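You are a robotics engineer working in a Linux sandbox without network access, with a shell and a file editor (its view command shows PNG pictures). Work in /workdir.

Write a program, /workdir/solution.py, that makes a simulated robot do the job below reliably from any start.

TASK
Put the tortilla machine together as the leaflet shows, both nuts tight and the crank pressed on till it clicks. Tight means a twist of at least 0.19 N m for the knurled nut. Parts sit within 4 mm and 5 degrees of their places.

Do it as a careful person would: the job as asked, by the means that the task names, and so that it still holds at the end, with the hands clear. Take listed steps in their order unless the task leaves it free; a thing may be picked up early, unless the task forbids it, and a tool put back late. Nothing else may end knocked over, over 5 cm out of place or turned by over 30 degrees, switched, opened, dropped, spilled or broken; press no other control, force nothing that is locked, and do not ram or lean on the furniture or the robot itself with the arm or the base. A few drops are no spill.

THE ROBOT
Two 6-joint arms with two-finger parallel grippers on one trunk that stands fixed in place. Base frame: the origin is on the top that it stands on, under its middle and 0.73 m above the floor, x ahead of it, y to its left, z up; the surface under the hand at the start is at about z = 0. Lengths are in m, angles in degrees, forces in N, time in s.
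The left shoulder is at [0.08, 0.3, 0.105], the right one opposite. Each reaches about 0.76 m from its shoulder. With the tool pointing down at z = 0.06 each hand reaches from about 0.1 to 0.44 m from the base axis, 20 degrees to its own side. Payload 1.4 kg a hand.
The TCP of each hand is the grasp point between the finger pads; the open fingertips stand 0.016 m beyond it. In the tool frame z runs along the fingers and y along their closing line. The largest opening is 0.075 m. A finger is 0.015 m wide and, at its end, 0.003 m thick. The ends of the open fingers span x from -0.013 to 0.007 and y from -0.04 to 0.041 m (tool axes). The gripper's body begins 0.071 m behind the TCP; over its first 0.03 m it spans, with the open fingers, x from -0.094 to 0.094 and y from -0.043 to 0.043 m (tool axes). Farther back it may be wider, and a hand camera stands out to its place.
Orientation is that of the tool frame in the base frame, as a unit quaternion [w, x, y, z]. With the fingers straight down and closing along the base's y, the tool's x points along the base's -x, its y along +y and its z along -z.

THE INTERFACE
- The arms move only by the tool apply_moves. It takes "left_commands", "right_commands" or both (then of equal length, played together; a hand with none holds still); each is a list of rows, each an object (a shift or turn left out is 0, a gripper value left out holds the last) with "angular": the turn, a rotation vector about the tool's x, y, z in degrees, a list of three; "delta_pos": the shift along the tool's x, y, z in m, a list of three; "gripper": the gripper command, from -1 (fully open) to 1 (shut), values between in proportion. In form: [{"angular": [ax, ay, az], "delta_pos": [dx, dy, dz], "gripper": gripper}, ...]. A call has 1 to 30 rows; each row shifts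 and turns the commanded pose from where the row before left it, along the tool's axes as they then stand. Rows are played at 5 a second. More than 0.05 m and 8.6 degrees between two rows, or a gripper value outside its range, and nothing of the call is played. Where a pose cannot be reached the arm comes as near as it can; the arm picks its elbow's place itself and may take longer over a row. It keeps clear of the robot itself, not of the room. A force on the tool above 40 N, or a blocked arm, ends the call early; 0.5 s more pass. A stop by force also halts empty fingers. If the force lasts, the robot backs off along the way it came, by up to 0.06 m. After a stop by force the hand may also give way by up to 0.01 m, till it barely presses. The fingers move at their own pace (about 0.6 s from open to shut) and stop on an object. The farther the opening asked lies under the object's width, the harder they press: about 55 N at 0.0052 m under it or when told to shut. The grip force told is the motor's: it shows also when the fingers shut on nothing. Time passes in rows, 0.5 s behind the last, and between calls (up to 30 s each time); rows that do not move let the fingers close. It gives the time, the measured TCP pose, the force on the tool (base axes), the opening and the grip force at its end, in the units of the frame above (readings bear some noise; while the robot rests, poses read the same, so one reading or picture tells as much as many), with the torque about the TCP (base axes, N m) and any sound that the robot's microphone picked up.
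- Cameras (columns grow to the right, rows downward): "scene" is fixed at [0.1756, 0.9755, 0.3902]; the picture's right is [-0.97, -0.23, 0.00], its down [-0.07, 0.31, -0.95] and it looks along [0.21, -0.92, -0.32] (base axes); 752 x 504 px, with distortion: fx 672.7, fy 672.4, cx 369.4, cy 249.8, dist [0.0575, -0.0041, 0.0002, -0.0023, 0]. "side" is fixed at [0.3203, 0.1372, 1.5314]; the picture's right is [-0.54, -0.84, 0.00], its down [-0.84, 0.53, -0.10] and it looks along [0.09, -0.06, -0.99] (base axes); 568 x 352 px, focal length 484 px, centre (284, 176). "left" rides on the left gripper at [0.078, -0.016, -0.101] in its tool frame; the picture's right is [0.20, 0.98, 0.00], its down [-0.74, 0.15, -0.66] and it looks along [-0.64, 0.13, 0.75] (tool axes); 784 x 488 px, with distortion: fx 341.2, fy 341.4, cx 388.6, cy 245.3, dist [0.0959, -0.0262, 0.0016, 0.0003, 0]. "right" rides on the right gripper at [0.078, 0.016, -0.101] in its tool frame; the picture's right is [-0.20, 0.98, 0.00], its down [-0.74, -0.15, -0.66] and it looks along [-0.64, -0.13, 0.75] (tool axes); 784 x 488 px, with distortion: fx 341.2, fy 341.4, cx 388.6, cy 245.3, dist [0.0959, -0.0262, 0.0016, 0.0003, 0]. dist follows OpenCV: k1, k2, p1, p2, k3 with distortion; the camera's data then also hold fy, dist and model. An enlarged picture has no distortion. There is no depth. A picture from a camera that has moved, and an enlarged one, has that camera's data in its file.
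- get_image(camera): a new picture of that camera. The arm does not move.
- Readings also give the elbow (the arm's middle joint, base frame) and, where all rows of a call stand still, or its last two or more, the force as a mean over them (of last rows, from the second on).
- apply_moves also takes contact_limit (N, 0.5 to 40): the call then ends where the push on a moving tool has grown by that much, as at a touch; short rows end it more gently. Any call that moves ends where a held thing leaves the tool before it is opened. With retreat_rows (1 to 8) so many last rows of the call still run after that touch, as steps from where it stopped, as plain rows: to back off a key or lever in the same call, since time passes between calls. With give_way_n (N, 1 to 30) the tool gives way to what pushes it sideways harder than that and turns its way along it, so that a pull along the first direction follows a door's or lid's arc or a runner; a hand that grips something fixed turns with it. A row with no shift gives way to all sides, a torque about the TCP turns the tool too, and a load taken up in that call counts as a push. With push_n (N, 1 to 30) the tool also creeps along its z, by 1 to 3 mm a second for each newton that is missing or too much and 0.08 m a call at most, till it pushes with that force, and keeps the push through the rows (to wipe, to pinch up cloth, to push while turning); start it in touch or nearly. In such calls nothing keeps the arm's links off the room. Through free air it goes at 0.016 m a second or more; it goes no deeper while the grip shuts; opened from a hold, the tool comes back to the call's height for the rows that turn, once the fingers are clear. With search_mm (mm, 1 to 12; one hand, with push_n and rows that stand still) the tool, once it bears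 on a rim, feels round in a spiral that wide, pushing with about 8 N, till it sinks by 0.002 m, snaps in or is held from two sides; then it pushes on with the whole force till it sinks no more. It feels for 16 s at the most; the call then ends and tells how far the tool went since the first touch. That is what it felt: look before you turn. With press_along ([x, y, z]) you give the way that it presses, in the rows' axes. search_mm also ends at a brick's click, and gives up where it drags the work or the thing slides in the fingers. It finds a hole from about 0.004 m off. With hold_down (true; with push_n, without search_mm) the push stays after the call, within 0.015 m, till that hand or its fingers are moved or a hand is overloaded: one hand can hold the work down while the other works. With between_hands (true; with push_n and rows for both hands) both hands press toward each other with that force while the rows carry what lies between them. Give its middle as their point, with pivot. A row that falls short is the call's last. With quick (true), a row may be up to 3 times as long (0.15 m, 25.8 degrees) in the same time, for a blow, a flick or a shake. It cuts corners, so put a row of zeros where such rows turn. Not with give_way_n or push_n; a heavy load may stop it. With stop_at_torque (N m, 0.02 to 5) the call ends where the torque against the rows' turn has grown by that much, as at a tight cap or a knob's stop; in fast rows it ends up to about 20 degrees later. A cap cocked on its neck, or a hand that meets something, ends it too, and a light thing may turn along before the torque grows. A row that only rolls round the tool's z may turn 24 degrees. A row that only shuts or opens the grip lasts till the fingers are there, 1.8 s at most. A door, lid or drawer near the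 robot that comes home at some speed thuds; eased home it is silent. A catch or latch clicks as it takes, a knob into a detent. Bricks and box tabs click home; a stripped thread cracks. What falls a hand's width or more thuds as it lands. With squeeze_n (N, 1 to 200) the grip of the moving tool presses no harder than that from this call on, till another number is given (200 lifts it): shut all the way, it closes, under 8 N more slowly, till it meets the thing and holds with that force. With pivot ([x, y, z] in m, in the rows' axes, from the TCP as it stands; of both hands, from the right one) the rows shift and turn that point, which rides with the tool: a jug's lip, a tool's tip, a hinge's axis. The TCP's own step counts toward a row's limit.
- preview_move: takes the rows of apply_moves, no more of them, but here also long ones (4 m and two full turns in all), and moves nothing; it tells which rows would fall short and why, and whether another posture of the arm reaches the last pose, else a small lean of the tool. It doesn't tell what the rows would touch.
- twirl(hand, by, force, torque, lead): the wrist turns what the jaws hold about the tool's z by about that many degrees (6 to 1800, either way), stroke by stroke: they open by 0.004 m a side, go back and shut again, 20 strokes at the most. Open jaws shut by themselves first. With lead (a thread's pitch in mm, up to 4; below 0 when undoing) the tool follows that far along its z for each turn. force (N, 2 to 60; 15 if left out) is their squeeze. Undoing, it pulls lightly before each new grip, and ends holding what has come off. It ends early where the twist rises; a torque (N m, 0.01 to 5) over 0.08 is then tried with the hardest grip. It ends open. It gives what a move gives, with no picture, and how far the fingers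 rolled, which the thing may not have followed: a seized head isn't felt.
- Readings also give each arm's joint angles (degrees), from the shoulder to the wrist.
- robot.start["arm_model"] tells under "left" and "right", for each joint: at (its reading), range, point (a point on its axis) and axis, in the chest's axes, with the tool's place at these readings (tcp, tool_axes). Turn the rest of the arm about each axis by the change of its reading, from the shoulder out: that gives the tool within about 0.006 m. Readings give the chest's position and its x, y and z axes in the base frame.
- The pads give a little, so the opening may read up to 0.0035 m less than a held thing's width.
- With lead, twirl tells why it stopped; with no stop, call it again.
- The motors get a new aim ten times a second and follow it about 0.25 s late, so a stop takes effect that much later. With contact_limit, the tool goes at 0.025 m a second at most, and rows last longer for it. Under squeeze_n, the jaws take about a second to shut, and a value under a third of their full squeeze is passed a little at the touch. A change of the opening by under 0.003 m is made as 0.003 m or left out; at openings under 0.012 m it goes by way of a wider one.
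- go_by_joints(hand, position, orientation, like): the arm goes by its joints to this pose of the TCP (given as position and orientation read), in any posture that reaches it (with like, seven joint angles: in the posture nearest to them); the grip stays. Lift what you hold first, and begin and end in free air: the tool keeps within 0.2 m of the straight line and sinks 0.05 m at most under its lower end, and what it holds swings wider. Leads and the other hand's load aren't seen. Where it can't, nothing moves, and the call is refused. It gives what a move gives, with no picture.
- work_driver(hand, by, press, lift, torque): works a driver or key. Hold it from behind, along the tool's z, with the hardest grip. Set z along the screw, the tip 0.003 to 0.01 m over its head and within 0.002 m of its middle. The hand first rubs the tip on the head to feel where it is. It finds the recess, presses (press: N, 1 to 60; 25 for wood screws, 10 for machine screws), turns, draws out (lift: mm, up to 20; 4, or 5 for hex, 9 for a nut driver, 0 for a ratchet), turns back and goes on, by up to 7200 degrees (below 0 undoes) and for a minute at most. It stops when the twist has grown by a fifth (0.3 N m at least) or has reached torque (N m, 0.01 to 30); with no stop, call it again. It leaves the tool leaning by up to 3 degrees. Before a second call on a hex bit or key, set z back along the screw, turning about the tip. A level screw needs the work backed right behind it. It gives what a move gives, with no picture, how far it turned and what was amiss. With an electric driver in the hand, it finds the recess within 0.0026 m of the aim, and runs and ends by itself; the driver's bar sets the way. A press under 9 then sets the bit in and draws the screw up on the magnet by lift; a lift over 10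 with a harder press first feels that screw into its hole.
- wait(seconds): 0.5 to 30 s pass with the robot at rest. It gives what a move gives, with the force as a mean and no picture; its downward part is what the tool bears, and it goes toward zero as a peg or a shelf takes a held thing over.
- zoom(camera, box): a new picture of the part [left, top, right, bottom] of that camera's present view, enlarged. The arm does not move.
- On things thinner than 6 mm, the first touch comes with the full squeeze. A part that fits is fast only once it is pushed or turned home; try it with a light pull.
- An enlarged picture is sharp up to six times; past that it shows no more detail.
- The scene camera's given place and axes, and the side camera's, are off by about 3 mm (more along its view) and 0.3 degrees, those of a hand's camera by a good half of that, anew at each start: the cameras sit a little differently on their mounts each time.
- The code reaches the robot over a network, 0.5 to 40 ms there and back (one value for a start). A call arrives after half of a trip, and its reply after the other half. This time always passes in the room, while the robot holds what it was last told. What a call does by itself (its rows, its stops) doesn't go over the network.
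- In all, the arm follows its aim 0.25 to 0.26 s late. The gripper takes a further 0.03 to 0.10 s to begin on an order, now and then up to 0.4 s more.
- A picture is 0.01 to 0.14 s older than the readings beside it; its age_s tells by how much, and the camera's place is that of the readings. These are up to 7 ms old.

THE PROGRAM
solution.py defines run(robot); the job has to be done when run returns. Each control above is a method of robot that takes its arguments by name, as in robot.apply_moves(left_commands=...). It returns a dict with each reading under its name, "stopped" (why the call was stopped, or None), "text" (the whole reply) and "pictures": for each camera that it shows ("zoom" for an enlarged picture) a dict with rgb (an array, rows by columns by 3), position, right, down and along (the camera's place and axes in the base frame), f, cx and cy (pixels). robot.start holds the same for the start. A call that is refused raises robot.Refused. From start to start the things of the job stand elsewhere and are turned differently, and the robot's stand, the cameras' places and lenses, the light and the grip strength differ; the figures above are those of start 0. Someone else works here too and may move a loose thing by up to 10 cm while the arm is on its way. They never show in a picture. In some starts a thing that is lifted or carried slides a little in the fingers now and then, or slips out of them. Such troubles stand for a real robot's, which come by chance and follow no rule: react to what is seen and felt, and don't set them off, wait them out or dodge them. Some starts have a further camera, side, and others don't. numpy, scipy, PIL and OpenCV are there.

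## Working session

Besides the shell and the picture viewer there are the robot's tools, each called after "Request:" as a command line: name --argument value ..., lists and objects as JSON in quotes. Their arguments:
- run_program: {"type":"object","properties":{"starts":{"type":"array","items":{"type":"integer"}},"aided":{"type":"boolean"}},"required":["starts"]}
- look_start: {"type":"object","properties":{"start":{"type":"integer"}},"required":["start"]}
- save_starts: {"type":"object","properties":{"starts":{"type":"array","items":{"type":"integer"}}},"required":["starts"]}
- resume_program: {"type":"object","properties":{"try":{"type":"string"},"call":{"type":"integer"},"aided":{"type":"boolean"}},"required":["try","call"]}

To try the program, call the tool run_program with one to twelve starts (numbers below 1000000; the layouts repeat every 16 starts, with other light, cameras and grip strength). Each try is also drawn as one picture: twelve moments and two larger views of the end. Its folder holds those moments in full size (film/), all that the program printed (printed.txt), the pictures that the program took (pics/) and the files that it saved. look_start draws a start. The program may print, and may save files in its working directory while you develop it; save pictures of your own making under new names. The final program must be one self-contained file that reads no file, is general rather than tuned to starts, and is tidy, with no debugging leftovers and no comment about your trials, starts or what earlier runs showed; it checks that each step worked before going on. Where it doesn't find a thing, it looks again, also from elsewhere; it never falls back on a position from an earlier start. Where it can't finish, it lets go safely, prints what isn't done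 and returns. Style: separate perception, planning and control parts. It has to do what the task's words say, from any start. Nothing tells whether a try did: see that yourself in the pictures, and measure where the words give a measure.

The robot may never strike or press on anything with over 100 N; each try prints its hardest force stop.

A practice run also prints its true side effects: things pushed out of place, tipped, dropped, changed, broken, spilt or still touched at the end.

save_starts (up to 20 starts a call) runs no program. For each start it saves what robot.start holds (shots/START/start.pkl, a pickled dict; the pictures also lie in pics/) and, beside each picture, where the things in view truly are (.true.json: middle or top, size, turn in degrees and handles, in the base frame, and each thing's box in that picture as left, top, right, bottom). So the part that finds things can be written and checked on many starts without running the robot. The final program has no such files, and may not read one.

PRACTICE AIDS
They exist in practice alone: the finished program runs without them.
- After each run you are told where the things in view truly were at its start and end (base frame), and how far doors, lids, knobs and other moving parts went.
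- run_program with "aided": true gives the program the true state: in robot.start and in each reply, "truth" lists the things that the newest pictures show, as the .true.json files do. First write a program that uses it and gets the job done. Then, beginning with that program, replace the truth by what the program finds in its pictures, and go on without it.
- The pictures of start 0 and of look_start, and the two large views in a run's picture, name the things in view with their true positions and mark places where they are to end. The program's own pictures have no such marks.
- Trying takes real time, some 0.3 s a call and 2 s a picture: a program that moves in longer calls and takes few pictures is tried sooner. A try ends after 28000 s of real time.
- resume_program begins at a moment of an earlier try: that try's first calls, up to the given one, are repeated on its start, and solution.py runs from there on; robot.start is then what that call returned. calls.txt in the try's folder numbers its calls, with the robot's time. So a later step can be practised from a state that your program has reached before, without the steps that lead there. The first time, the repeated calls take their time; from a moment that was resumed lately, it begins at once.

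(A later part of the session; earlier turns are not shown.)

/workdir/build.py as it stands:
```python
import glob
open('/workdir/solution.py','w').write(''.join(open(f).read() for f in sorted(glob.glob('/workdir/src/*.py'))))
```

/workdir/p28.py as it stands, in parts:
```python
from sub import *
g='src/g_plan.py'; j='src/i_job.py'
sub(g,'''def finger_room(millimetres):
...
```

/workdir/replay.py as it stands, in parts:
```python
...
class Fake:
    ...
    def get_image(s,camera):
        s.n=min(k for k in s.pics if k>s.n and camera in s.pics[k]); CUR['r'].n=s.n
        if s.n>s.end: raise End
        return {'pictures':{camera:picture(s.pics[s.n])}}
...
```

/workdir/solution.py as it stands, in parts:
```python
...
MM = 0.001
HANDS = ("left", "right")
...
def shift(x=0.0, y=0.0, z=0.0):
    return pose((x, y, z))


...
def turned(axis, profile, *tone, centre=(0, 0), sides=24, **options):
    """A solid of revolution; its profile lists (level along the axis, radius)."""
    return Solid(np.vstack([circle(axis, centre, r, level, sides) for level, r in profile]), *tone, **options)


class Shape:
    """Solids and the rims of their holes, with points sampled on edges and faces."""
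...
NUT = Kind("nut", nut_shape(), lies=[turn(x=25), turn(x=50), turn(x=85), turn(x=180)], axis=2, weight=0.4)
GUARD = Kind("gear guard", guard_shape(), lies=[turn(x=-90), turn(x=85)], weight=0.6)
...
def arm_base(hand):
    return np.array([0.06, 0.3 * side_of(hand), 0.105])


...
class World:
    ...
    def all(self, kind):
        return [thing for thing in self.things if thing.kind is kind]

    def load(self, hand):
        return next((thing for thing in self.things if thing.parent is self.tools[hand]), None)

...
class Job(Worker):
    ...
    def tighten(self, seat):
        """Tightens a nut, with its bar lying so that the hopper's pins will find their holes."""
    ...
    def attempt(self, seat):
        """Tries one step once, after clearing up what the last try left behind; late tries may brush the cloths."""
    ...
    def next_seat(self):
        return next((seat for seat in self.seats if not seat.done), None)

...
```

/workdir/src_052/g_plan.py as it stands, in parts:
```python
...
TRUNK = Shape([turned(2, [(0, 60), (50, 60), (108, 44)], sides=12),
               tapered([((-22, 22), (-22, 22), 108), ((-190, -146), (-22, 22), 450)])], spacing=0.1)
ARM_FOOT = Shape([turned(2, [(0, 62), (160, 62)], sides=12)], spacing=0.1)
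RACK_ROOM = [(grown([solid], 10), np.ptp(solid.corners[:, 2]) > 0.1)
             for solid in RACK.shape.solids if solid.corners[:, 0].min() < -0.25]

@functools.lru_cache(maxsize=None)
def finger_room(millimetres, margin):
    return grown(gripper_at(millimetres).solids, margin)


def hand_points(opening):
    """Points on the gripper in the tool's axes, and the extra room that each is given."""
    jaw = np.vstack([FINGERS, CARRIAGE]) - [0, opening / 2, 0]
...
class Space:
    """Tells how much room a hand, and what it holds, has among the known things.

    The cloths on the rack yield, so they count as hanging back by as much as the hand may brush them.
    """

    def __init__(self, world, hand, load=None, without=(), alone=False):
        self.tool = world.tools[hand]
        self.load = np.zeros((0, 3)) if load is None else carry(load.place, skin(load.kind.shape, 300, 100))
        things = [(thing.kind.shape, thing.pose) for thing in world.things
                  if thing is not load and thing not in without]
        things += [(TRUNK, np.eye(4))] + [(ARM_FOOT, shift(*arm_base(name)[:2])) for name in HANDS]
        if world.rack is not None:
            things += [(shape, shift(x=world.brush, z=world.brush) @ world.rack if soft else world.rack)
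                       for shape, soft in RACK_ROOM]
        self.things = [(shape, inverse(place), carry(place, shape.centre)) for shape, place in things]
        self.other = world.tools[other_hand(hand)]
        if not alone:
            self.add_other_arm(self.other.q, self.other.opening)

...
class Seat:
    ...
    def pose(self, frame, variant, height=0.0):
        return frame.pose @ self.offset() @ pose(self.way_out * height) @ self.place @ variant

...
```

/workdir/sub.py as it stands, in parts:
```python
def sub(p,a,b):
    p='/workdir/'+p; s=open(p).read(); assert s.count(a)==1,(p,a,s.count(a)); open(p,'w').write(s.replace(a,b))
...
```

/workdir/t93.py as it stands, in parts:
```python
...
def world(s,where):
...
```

```bash
cd /workdir && sed -n 500,680p src/i_job.py; ls runs | tail -12; cat runs/053_start157/printed.txt | tail -30
```

```text
    def screw_down(self, seat, bar):
        """Runs a nut down its stud until it is tight, and looks from two sides how the bar then lies."""
        nut, strokes, snug = seat.part, Strokes(self.hands, seat.part, 1), False
        self.go(strokes.hand, strokes.above(), strokes.opening)
        for count in range(30):
            low = (nut.place - seat.home)[2, 3] < 2.2 * MM
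            if count % 3 == 0 or low and not snug:
                self.world.loosen(bar, self.ASKEW / 4)
                self.confirm(strokes.hand, nut, spread(1, 1, 2, 2, 2, 0.1))
                self.world.loosen(nut, spread(0.05, 0.05, 0.6, 0.1, 0.1, 0.01))
            if count == 0:
                self.hands.glide(strokes.hand, strokes.poses(strokes.arc[:1], MM)[0], 5 * MM)
            if snug and strokes.pull_tight():
                break
            snug = not snug and strokes.turn() and low
            strokes.swing_back(seat.home[2, 3])
        else:
            raise Trouble("the nut does not get tight")
        self.let_go(strokes.hand, nut, strokes.grip)
        self.world.loosen(bar, self.ASKEW / 4)
        self.look(strokes.hand, bar, 6 * self.ASKEW)
        for share in (0.5, 1.0):
            self.move(strokes.hand, strokes.above(share))
            self.look(strokes.hand, bar)

    def slacken(self, seat):
        """Undoes a nut by about a turn."""
        strokes = Strokes(self.hands, seat.part, -1)
        self.go(strokes.hand, strokes.above(), strokes.opening)
        self.confirm(strokes.hand, seat.part, spread(1, 1, 2, 2, 2, 0.1))
        self.hands.glide(strokes.hand, strokes.poses(strokes.arc[:1], MM)[0], 5 * MM)
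        for _ in range(2):
            strokes.turn()
            strokes.swing_back(seat.home[2, 3])
        self.withdraw(strokes.hand)

    def tighten(self, seat):
        """Tightens a nut, with its bar lying so that the hopper's pins will find their holes."""
        bars = sorted((other for other in self.seats if other.kind is BAR), key=lambda bar: gap(bar.home, seat.home)[0])
        fixed = any(other.done for other in self.seats if other.kind is NUT)
        for corrections_left in (2, 1, 0):
            self.screw_down(seat, bars[0].part)
            own, others = ((bar.lie() - bar.home)[1, 3] for bar in bars)
            places = [bars[0].lie(), bars[1].lie() if fixed else shift(y=own) @ bars[1].home]
            if misfit(bars, places) < self.PIN_PLAY / np.sqrt(seat.tries) or not corrections_left:
                return
            self.slacken(seat)
            self.straighten(bars[0], np.clip(others, -0.7 * MM, 0.7 * MM))

    def push(self, seat, point, direction):
        """Pushes a part against the stop at its home, with the shut fingers on a point (mm) of it."""
        thing, hands = seat.part, self.hands
        home = seat.only(seat.home, pose(seat.home[:3, 3], thing.place[:3, :3]), -direction)
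        grasp = self.approach(thing, home, pokes(thing.kind, point, direction))
        if grasp is None:
            raise Trouble(f"there is no room to push the {seat.name}")
        hand, tool, way = grasp.hand, self.world.tools[grasp.hand], self.frame.pose[:3, :3] @ direction
        start = thing.pose @ grasp.grip.place
        length = (home.pose(self.frame, grasp.variant) - thing.pose)[:3, 3] @ way
        hands.settle(hand, pose(-4 * MM * way) @ start, MM, 1)
        for depth in np.linspace(0, length + 6 * MM, 2 + int(abs(length) / (5 * MM))):
            hands.glide(hand, pose(depth * way) @ start, 2.5 * MM, pressing=True)
            if depth - (tool.pose - start)[:3, 3] @ way > 4 * MM:
                break
        hands.relax(hand)
        pushed = pose(direction * ((tool.pose - start)[:3, 3] @ way)) @ thing.place
        self.world.reset(thing, upright(pushed, seat.home[2, 3]), spread(2, 2, 0.2, 0.2, 0.2, 1.5), self.frame)
        hands.glide(hand, pose(-5 * MM * way) @ tool.pose, 4 * MM)
        self.withdraw(hand)
        self.confirm(hand, thing, spread(5, 5, 0.3, 0.3, 0.3, 3))
        if (seat.home - thing.place)[:3, 3] @ direction > 2.2 * MM:
            raise Trouble(f"the {seat.name} is not yet at its stop")

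    def step(self, seat):
        if seat.part is None:
            self.fit(seat)
        if seat.kind is NUT:
            self.tighten(seat)
        elif seat.kind is SLIDE:
            self.push(seat, (-61.8, 0, 17), EX)

    def lose(self, thing):
        self.sight.forget(thing)
        for seat in self.seats:
            if seat.part is thing:
                seat.part, seat.done = None, False

    def free_hand(self, seat=None):
        """Gets rid of the part in the hand: at its seat once more, the next time at a lay-by, at last by feel alone."""
        grasp = self.grasp
        thing = grasp and self.world.load(grasp.hand)
        if thing is None:
            return
        if grasp.held_at(self.hands.set_fingers(grasp.hand, 0.0)):
            grasp.failures += 1
            place, put = self.way_to_leave(thing, seat if grasp.failures == 1 else None)
            if grasp.failures <= 2:
                self.leave(thing, place, put)
                return
            self.go(grasp.hand, self.world.tools[grasp.hand].joints_at(self.goal(thing, place, put, place.stops[0])))
            self.lower(thing, place, put, place.stops[0], 0.0)
            self.let_go(grasp.hand, thing, grasp.grip)
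        self.hands.bear(grasp.hand)
        if seat and seat.kind is thing.kind and gap(seat.pose(self.frame, grasp.variant), thing.pose)[0] < 40 * MM:
            self.world.reset(thing, seat.offset() @ seat.place @ grasp.variant, World.FLOOR, self.frame)
            self.unseen = thing
        else:
            self.lose(thing)

    def way_to_leave(self, thing, seat):
        """The seat, or else a lay-by, that the part held can be brought to, if need be tilted as it was taken."""
        put = seat and seat.kind is thing.kind and choose_put(self.world, thing, seat, self.grasp)
        if put:
            return seat, put
        self.shunned.add((self.grasp.hand, self.grasp.grip))
        stand = self.sight.stand(thing.kind) if self.grasp.failures <= 2 else None
        for rest in [None, *thing.kind.rests, thing.kind.resting(self.grasp.attitude)]:
            place, stand = lay_by(self.world, thing, stand, rest), None
            put = choose_put(self.world, thing, place, self.grasp)
            if put is not None:
                return place, put
        raise Trouble(f"there is no place to set the {thing.kind.name} down")

    def attempt(self, seat):
        """Tries one step once, after clearing up what the last try left behind; late tries may brush the cloths."""
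        self.setbacks, seat.tries = seat.tries, seat.tries + 1
        self.world.brush = np.clip(self.setbacks - 1, 0, 3) * 15 * MM
        try:
            self.free_hand(seat)
            if self.unseen is not None and not (self.unseen.parent is self.frame and self.look_again(self.unseen)):
                self.lose(self.unseen)
            self.unseen = None
            if seat is self.next_seat():
                self.step(seat)
                seat.done = True
        except (Trouble, np.linalg.LinAlgError) as trouble:
            print(f"{seat.name}: {trouble}")
            if isinstance(trouble, Lost) and not trouble.thing.held:
                self.unseen = trouble.thing
            elif isinstance(trouble, Jammed) and seat.kind is HOPPER and self.grasp.failures == 1:
                for other in self.seats:
                    other.done &= other.kind is not NUT

    def next_seat(self):
        return next((seat for seat in self.seats if not seat.done), None)

    def assemble(self):
        """Works on the first step that is not done, until all are or one has been tried too often."""
        while self.next_seat() is not None and self.next_seat().tries < self.TRIES:
            self.attempt(self.next_seat())
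        return self.next_seat() is None

    def inspect(self):
        """Looks at the machine from both sides and notes the parts that have left their seats."""
        for seat in self.seats:
            self.world.loosen(seat.part, spread(1, 1, 1, 0.5, 0.5, 0.5))
        for hand in HANDS:
            middle = carry(self.frame.pose, FRAME.shape.centre)
            self.go(hand, min(self.OUTLOOKS, key=lambda q: blindness(self.world, hand, q, middle)), 0.0)
            self.look(hand)
        for seat in self.seats:
            seat.done = self.sits(seat.part, seat)

    def finish(self):
        """Sets down what a hand still holds and takes both hands clear."""
        for action in [self.free_hand] * 3 + [functools.partial(self.move, hand, self.PARK) for hand in HANDS]:
            try:
                action()
            except Trouble as trouble:
                print(trouble)

    def carry_out(self):
        """Does the whole job; returns the names of the parts that are not in place."""
        try:
            self.survey()
            if self.assemble():
                self.inspect()
        except Trouble as trouble:
            print(trouble)
        self.finish()
052_start152
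052_start153
053_start154
053_start155
053_start156
053_start157
053_start158
053_start159
053_start160
053_start161
053_start162
rp
nut: the nut is not where it was
nut: the nut cannot be gripped where it seems to lie
nut: the nut cannot be gripped where it seems to lie
nut: the nut cannot be gripped where it seems to lie
nut: the nut cannot be gripped where it seems to lie
nut: the nut cannot be gripped where it seems to lie
nut: the nut cannot be gripped where it seems to lie
nut: the nut cannot be gripped where it seems to lie
nut: the nut cannot be gripped where it seems to lie
Not done: nut, gear guard, hopper, lid, slide, crank
```

```bash
cd /workdir && sed -n 680,720p src/i_job.py; wc -l runs/053_start157/calls.txt; tail -75 runs/053_start157/calls.txt | cut -c1-150
```

```text
        self.finish()
        return [seat.name for seat in self.seats if not seat.done]


def run(robot):
    undone = Job(robot).carry_out()
    print("Not done: " + ", ".join(undone) if undone else "The tortilla machine is put together.")
351 runs/053_start157/calls.txt
277 535.3 s apply_moves
278 535.4 s get_image
279 537.8 s apply_moves
280 537.8 s get_image
281 544.3 s apply_moves
282 544.3 s get_image
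283 551.2 s apply_moves
284 551.2 s get_image
285 553.4 s apply_moves
286 553.4 s get_image
287 557.8 s apply_moves
288 557.9 s get_image
289 570.1 s apply_moves
290 570.1 s get_image
291 572.8 s apply_moves
292 577.3 s apply_moves
293 577.4 s get_image
294 582.2 s apply_moves
295 584.3 s apply_moves
296 584.3 s get_image
297 587.0 s apply_moves
298 587.0 s get_image
299 592.4 s apply_moves
300 592.4 s get_image
301 602.8 s apply_moves
302 602.9 s get_image
303 605.8 s apply_moves
304 610.3 s apply_moves
305 610.3 s get_image
306 615.3 s apply_moves
307 618.2 s apply_moves
308 618.2 s get_image
309 621.9 s apply_moves
310 621.9 s get_image
311 625.9 s apply_moves
312 625.9 s get_image
313 632.1 s apply_moves
314 632.2 s get_image
315 635.8 s apply_moves
316 635.8 s get_image
317 641.2 s apply_moves
318 641.3 s get_image
319 645.7 s apply_moves
320 645.7 s get_image
321 656.7 s apply_moves
322 656.7 s get_image
323 659.4 s apply_moves
324 664.0 s apply_moves
325 664.0 s get_image
326 668.8 s apply_moves
327 671.2 s apply_moves
328 671.2 s get_image
329 675.3 s apply_moves
330 675.3 s get_image
331 679.0 s apply_moves
332 679.0 s get_image
333 685.5 s apply_moves
334 685.5 s get_image
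335 688.2 s apply_moves
336 692.7 s apply_moves
337 692.7 s get_image
338 697.6 s apply_moves
339 701.1 s apply_moves
340 701.1 s get_image
341 704.7 s apply_moves
342 704.7 s get_image
343 708.8 s apply_moves
344 708.8 s get_image
345 717.1 s apply_moves
346 717.2 s get_image
347 720.0 s apply_moves
348 724.7 s apply_moves
349 724.7 s get_image
350 726.4 s apply_moves
351 730.6 s apply_moves
```

```bash
cd /workdir && cat > p32.py <<'EOF'
from sub import sub
sub('src/g_plan.py', '''ARM_FOOT = Shape([turned(2, [(0, 62), (160, 62)], sides=12)], spacing=0.1)
''', '')
sub('src/g_plan.py', '''@functools.lru_cache(maxsize=None)
def finger_room(''', '''@functools.lru_cache(maxsize=None)
def arm_foot(radius):
    return Shape([turned(2, [(0, radius), (160, radius)], sides=12)], spacing=0.1)


@functools.lru_cache(maxsize=None)
def finger_room(''')
sub('src/g_plan.py', '''    The cloths on the rack yield, so they count as hanging back by as much as the hand may brush them.
''', '''    The cloths on the rack yield, so they count as hanging back by as much as the hand may brush them; the margin
    round the arm's own foot, which the robot keeps clear of by itself, then shrinks too.
''')
sub('src/g_plan.py', '''        things += [(TRUNK, np.eye(4))] + [(ARM_FOOT, shift(*arm_base(name)[:2])) for name in HANDS]
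''', '''        things += [(TRUNK, np.eye(4))] + [(arm_foot(62 - 0.55 * (name == hand) * world.brush / MM),
                                           shift(*arm_base(name)[:2])) for name in HANDS]
''')
EOF
python p32.py && python build.py && python tidy.py && cp solution.py sol_built_055.py && rm -rf src_055 && cp -r src src_055 && python - <<'EOF'
s=open('/workdir/solution.py').read()
s=s.replace('''        while self.next_seat() is not None and self.next_seat().tries < self.TRIES:
            self.attempt(self.next_seat())
''','''        while self.next_seat() is not None and self.next_seat().tries < self.TRIES and self.next_seat().kind is not GUARD:
            print("try", self.next_seat().name, self.next_seat().tries, [np.round(t.pose[:3,3],3) for t in self.world.all(NUT)])
            self.attempt(self.next_seat())
''')
open('/workdir/solution.py','w').write(s)
EOF
```

```text
once only: []
attrs never read set()
lines >120: 0 >130: 0 max 120
[]
```

Request:
resume_program --try "053_start157" --call 351

```text
start 157: the program crashed; ended at 731 s after 0 calls; force stops 0; side effects: none; picture: runs/054_start157/film.png
truly, at the start (base frame, m): tortilla machine frame middle [0.325, 0.045, 0.062], turned -90.0 degrees; white roller middle [0.375, 0.353, 0.035], turned -180.0 degrees; blue roller middle [0.295, 0.364, 0.035], turned -180.0 degrees; bearing bar middle [0.44, 0.24, 0.022], turned -90.0 degrees; bearing bar middle [0.434, 0.314, 0.022], turned 1.0 degrees; gear guard middle [0.469, 0.385, 0.058], turned 0.0 degrees; dough hopper middle [0.483, -0.208, 0.034], turned -93.0 degrees; hopper lid middle [0.509, -0.354, 0.025], turned -99.0 degrees; tortilla slide middle [0.356, -0.193, 0.023], turned -93.0 degrees; knurled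 nut middle [0.488, 0.306, 0.016], turned 176.0 degrees; knurled nut middle [0.221, 0.301, 0.008], turned -158.0 degrees; machine crank middle [0.35, -0.351, 0.018], turned -3.0 degrees; parts board middle [0.38, 0.315, 0.02], turned -90.0 degrees; parts board middle [0.409, -0.272, 0.004], turned -93.0 degrees; tortilla machine leaflet middle [0.625, 0.3, 0.133], turned -90.0 degrees; glass cloth middle [0.665, -0.192, 0.151], its own corners [[0.763, -0.255, 0.049], [0.587, -0.117, 0.047], [0.576, -0.129, 0.05], [0.745, -0.27, 0.05]], 13% lying open
truly, at the end (base frame, m): tortilla machine frame middle [0.325, 0.045, 0.062], turned -90.0 degrees; white roller middle [0.349, 0.024, 0.08], turned -180.0 degrees; blue roller middle [0.302, 0.037, 0.08], turned -180.0 degrees; bearing bar middle [0.324, -0.036, 0.1], turned -90.0 degrees; bearing bar middle [0.325, 0.1, 0.099], turned -90.0 degrees; gear guard middle [0.47, 0.385, 0.058], turned 0.0 degrees; dough hopper middle [0.483, -0.208, 0.034], turned -93.0 degrees; hopper lid middle [0.509, -0.354, 0.025], turned -99.0 degrees; tortilla slide middle [0.356, -0.193, 0.023], turned -93.0 degrees; knurled nut middle [0.325, 0.101, 0.12], turned 134.0 degrees; knurled nut middle [0.136, 0.291, 0.008], turned -158.0 degrees; machine crank middle [0.35, -0.351, 0.018], turned -3.0 degrees; parts board middle [0.38, 0.315, 0.02], turned -90.0 degrees; parts board middle [0.409, -0.272, 0.004], turned -93.0 degrees; tortilla machine leaflet middle [0.625, 0.3, 0.133], turned -90.0 degrees; pot cloth middle [0.656, -0.434, 0.222], its own corners [[0.739, -0.352, 0.134], [0.563, -0.482, 0.12], [0.57, -0.512, 0.143], [0.751, -0.377, 0.127]], 14% lying open
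truly, parts that move: second towel arm turns from 0 (shut) to 122 (open) degrees: 77 at the start, 77 to 77 on the way, 77 at the end
Traceback (most recent call last):
  File "solution.py", line 2764, in run
    undone = Job(robot).carry_out()
             ~~~^^^^^^^
  File "solution.py", line 2524, in __init__
    super().__init__(robot)
    ~~~~~~~~~~~~~~~~^^^^^^^
  File "solution.py", line 2110, in __init__
    self.world = World(robot.start)
                 ~~~~~^^^^^^^^^^^^^
  File "solution.py", line 887, in __init__
    mount = inverse(read_pose(start, hand)) @ camera_pose(start["pictures"][hand])
                                                          ~~~~~~~~~~~~~~~~~^^^^^^
KeyError: 'left'
```

```bash
cd /workdir; cat x_press2.py | head -60; sed -n 878,900p solution.py; grep -n "def survey" -A28 solution.py
```

```text
import sys; sys.path.insert(0,'/workdir')
from devrun import *
import types
NS=types.SimpleNamespace
@guarded
def run(robot):
    st=dict(pickle.load(open('/workdir/shots/12/start.pkl','rb'))); w=World(st); r=Proxy(robot); CUR['r']=r
    CUR['job']=NS(world=w)
    r.start=robot.wait(seconds=0.5); w.follow_reply(r.start); H=Hands(r,w); h='right'; tool=w.tools[h]
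    point=np.array([19.5,22.8,10])*MM; q0=tool.q.copy(); T0=forward(h,q0); way=-T0[:3,1]*np.sign(T0[1,1])
    q=joints_for(h,pose(-2*MM*way)@T0)
    def tell(tag): log(tag,'F',H.reply[h+'_contact_force'],'moved',mm(inverse(T0)@forward(h,tool.q)),H.reply.get('heard'))
    send=H.send; n=[0]
    def send2(hand,rows,**k):
        n[0]+=1
        if n[0]==5:
            H.bear(h); send(hand,H.rows(h,[q0]*2,lead=False)); raise Trouble('pretended block')
        try: return send(hand,rows,**k)
        finally: tell('send %d rows'%len(rows))
    H.send=send2
    tool.joints_at=lambda g:q
    me=NS(hands=H,frame=NS(pose=np.eye(4)),world=NS(tools=w.tools,between=lambda a,b:[np.eye(4)]),goal=lambda *a:None)
    thing=NS(place=pose(point),kind=NS(weight=0.0,shape=NS(centre=np.zeros(3))))
    Worker.press(me,thing,NS(way_out=way,name='crank'),NS(hand=h))
    log('clicks',H.clicks); tell('end')
    """A Kalman filter over both arms, their cameras and all things found."""

    FLOOR = spread(0.15, 0.15, 0.15, 0.12, 0.12, 0.12)

    def __init__(self, start):
        self.cov, self.bodies, self.things, self.rack, self.brush = np.zeros((0, 0)), [], [], None, 0.0
        self.tools, self.cameras, self.told_mounts = {}, {}, {}
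        for hand in HANDS:
            tool = Tool(hand, self.extend, start)
            mount = inverse(read_pose(start, hand)) @ camera_pose(start["pictures"][hand])
            self.tools[hand], self.told_mounts[hand] = tool, mount
            self.cameras[hand] = Body(self.extend(spread(1.5, 1.5, 2, 0.2, 0.2, 0.2)), mount, tool)
            self.bodies += [tool, self.cameras[hand]]
            self.learn(None, tool, Match(tool.pose, np.linalg.inv(spread(4, 4, 4, 30, 30, 30))))

    def extend(self, cov):
        old = len(self.cov)
        self.cov = np.pad(self.cov, (0, len(cov)))
        self.cov[old:, old:] = cov
        return slice(old, len(self.cov))

    def add(self, kind, place, cov, parent=None):
        thing = Body(self.extend(cov), place, parent, kind)
2181:    def survey(self):
2182-        """Looks over the whole table and finds the frame and the parts."""
2183-        for hand, tool in self.world.tools.items():
2184-            self.hands.travel(hand, [np.r_[tool.q[0], -2, 88, 82, 90, 0], self.PARK], 0.0)
2185-        shots = [[self.shot(hand, q) for q in (self.LEVEL[hand], *self.OUTLOOKS)] for hand in HANDS]
2186-        self.sight.discover_missing([shot for series in shots for shot in series[1:]])
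2187-        if not self.world.all(FRAME):
2188-            self.sight.discover_missing([self.shot(hand, q + self.ASIDE) for hand in HANDS for q in self.OUTLOOKS])
2189-        if not self.world.all(FRAME):
2190-            raise Trouble("the frame is not to be seen")
2191-        self.sight.discover_rack([series[0] for series in shots])
2192-        if self.world.rack is None:
2193-            self.sight.discover_rack([self.shot(hand, self.LEVEL[hand] - [18, 4, 0, 0, 0, 0]) for hand in HANDS])
2194-        if self.sight.missing():
2195-            self.sweep([])
2196-
2197-    def search(self, near):
2198-        """Looks for what is missing, first about a point and then all over the table."""
2199-        views, shots = viewpoints(self.world, near), []
2200-        for count, reach, proof in ((3, 0.16, Sight.PLAIN), (4, 0.3, 1.3 * Sight.PLAIN)):
2201-            tour = sorted(itertools.islice(views, count), key=lambda view: (view[0], view[1][0]))
2202-            shots += [self.shot(*view) for view in tour]
2203-            area = [np.clip([middle - reach, middle + reach], *ends) for middle, ends in zip(near, TABLE)]
2204-            self.sight.discover_missing(shots, area, proof)
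2205-            if not self.sight.missing():
2206-                return
2207-        self.sweep(shots[::3], 5)
2208-
2209-    def sweep(self, shots, count=8):
```

```bash
cd /workdir && grep -n "start\b" solution.py | grep -n "robot\|start\[" ; python - <<'EOF'
s=open('/workdir/solution.py').read()
s=s.replace('''def run(robot):
''','''class Shim:
    def __init__(self, robot):
        import pickle
        self.robot = robot
        self.start = dict(pickle.load(open('/workdir/shots/12/start.pkl','rb')))
        pics = {}
        for h in HANDS:
            reply = robot.get_image(camera=h)
            pics[h] = reply["pictures"][h]
        self.start.update(robot.wait(seconds=0.5))
        self.start["pictures"] = pics
    def __getattr__(self, name):
        return getattr(self.robot, name)


def run(robot):
    robot = Shim(robot)
''')
s=s.replace('''            self.attempt(self.next_seat())
        return self.next_seat() is None''','''            if self.next_seat().kind is NUT and self.next_seat().tries == 1 and self.next_seat().part is None:
                self.next_seat().tries = 4
            self.attempt(self.next_seat())
        return self.next_seat() is None''')
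s=s.replace('''        if seat.kind is NUT:
            self.tighten(seat)''','''        if seat.kind is NUT:
            print("nut seated")''')
open('/workdir/solution.py','w').write(s)
EOF
grep -n "arm_model" solution.py; python -c "import solution"
```

```text
7:887:            mount = inverse(read_pose(start, hand)) @ camera_pose(start["pictures"][hand])
9:1034:            self.calibrate(hand, start["pictures"][hand])
20:1966:        self.robot, self.world, self.reply, self.clicks = robot, world, robot.start, 0
21:1967:        self.aim = {hand: read_pose(robot.start, hand) for hand in HANDS}
28:2110:        self.world = World(robot.start)
29:2111:        self.sight = Sight(self.world, robot.start)
34:2465:        return self.tool.joints_at(leaned(self.tool, start @ shift(z=-22 * MM), start[0, :3, 3], 12)[0])
```

Request:
resume_program --try "053_start157" --call 351

```text
start 157: the program ran to its end; ended at 832 s after 76 calls; force stops 0; side effects: none; picture: runs/055_start157/film.png
truly, at the start (base frame, m): tortilla machine frame middle [0.325, 0.045, 0.062], turned -90.0 degrees; white roller middle [0.375, 0.353, 0.035], turned -180.0 degrees; blue roller middle [0.295, 0.364, 0.035], turned -180.0 degrees; bearing bar middle [0.44, 0.24, 0.022], turned -90.0 degrees; bearing bar middle [0.434, 0.314, 0.022], turned 1.0 degrees; gear guard middle [0.469, 0.385, 0.058], turned 0.0 degrees; dough hopper middle [0.483, -0.208, 0.034], turned -93.0 degrees; hopper lid middle [0.509, -0.354, 0.025], turned -99.0 degrees; tortilla slide middle [0.356, -0.193, 0.023], turned -93.0 degrees; knurled nut middle [0.488, 0.306, 0.016], turned 176.0 degrees; knurled nut middle [0.221, 0.301, 0.008], turned -158.0 degrees; machine crank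 middle [0.35, -0.351, 0.018], turned -3.0 degrees; parts board middle [0.38, 0.315, 0.02], turned -90.0 degrees; parts board middle [0.409, -0.272, 0.004], turned -93.0 degrees; tortilla machine leaflet middle [0.625, 0.3, 0.133], turned -90.0 degrees; glass cloth middle [0.665, -0.192, 0.151], its own corners [[0.763, -0.255, 0.049], [0.587, -0.117, 0.047], [0.576, -0.129, 0.05], [0.745, -0.27, 0.05]], 13% lying open
truly, at the end (base frame, m): tortilla machine frame middle [0.325, 0.045, 0.062], turned -90.0 degrees; white roller middle [0.349, 0.024, 0.08], turned -180.0 degrees; blue roller middle [0.302, 0.037, 0.08], turned -180.0 degrees; bearing bar middle [0.324, -0.036, 0.1], turned -90.0 degrees; bearing bar middle [0.325, 0.1, 0.099], turned -90.0 degrees; gear guard middle [0.47, 0.385, 0.058], turned 0.0 degrees; dough hopper middle [0.483, -0.208, 0.034], turned -93.0 degrees; hopper lid middle [0.509, -0.354, 0.025], turned -99.0 degrees; tortilla slide middle [0.356, -0.193, 0.023], turned -93.0 degrees; knurled nut middle [0.325, 0.101, 0.12], turned 134.0 degrees; knurled nut middle [0.136, 0.291, 0.008], turned -158.0 degrees; machine crank middle [0.35, -0.351, 0.018], turned -3.0 degrees; parts board middle [0.38, 0.315, 0.02], turned -90.0 degrees; parts board middle [0.409, -0.272, 0.004], turned -93.0 degrees; tortilla machine leaflet middle [0.625, 0.3, 0.133], turned -90.0 degrees; pot cloth middle [0.656, -0.434, 0.222], its own corners [[0.739, -0.352, 0.134], [0.563, -0.482, 0.12], [0.57, -0.512, 0.143], [0.751, -0.377, 0.127]], 14% lying open
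truly, parts that move: second towel arm turns from 0 (shut) to 122 (open) degrees: 77 at the start, 77 to 77 on the way, 77 at the end
the frame is not to be seen
Not done: white roller, blue roller, bearing bar, bearing bar, nut, nut, gear guard, hopper, lid, slide, crank
```

```bash
cd /workdir && cp sol_built_055.py solution.py && python tidy.py
```

```text
once only: []
attrs never read set()
lines >120: 0 >130: 0 max 120
[]
```

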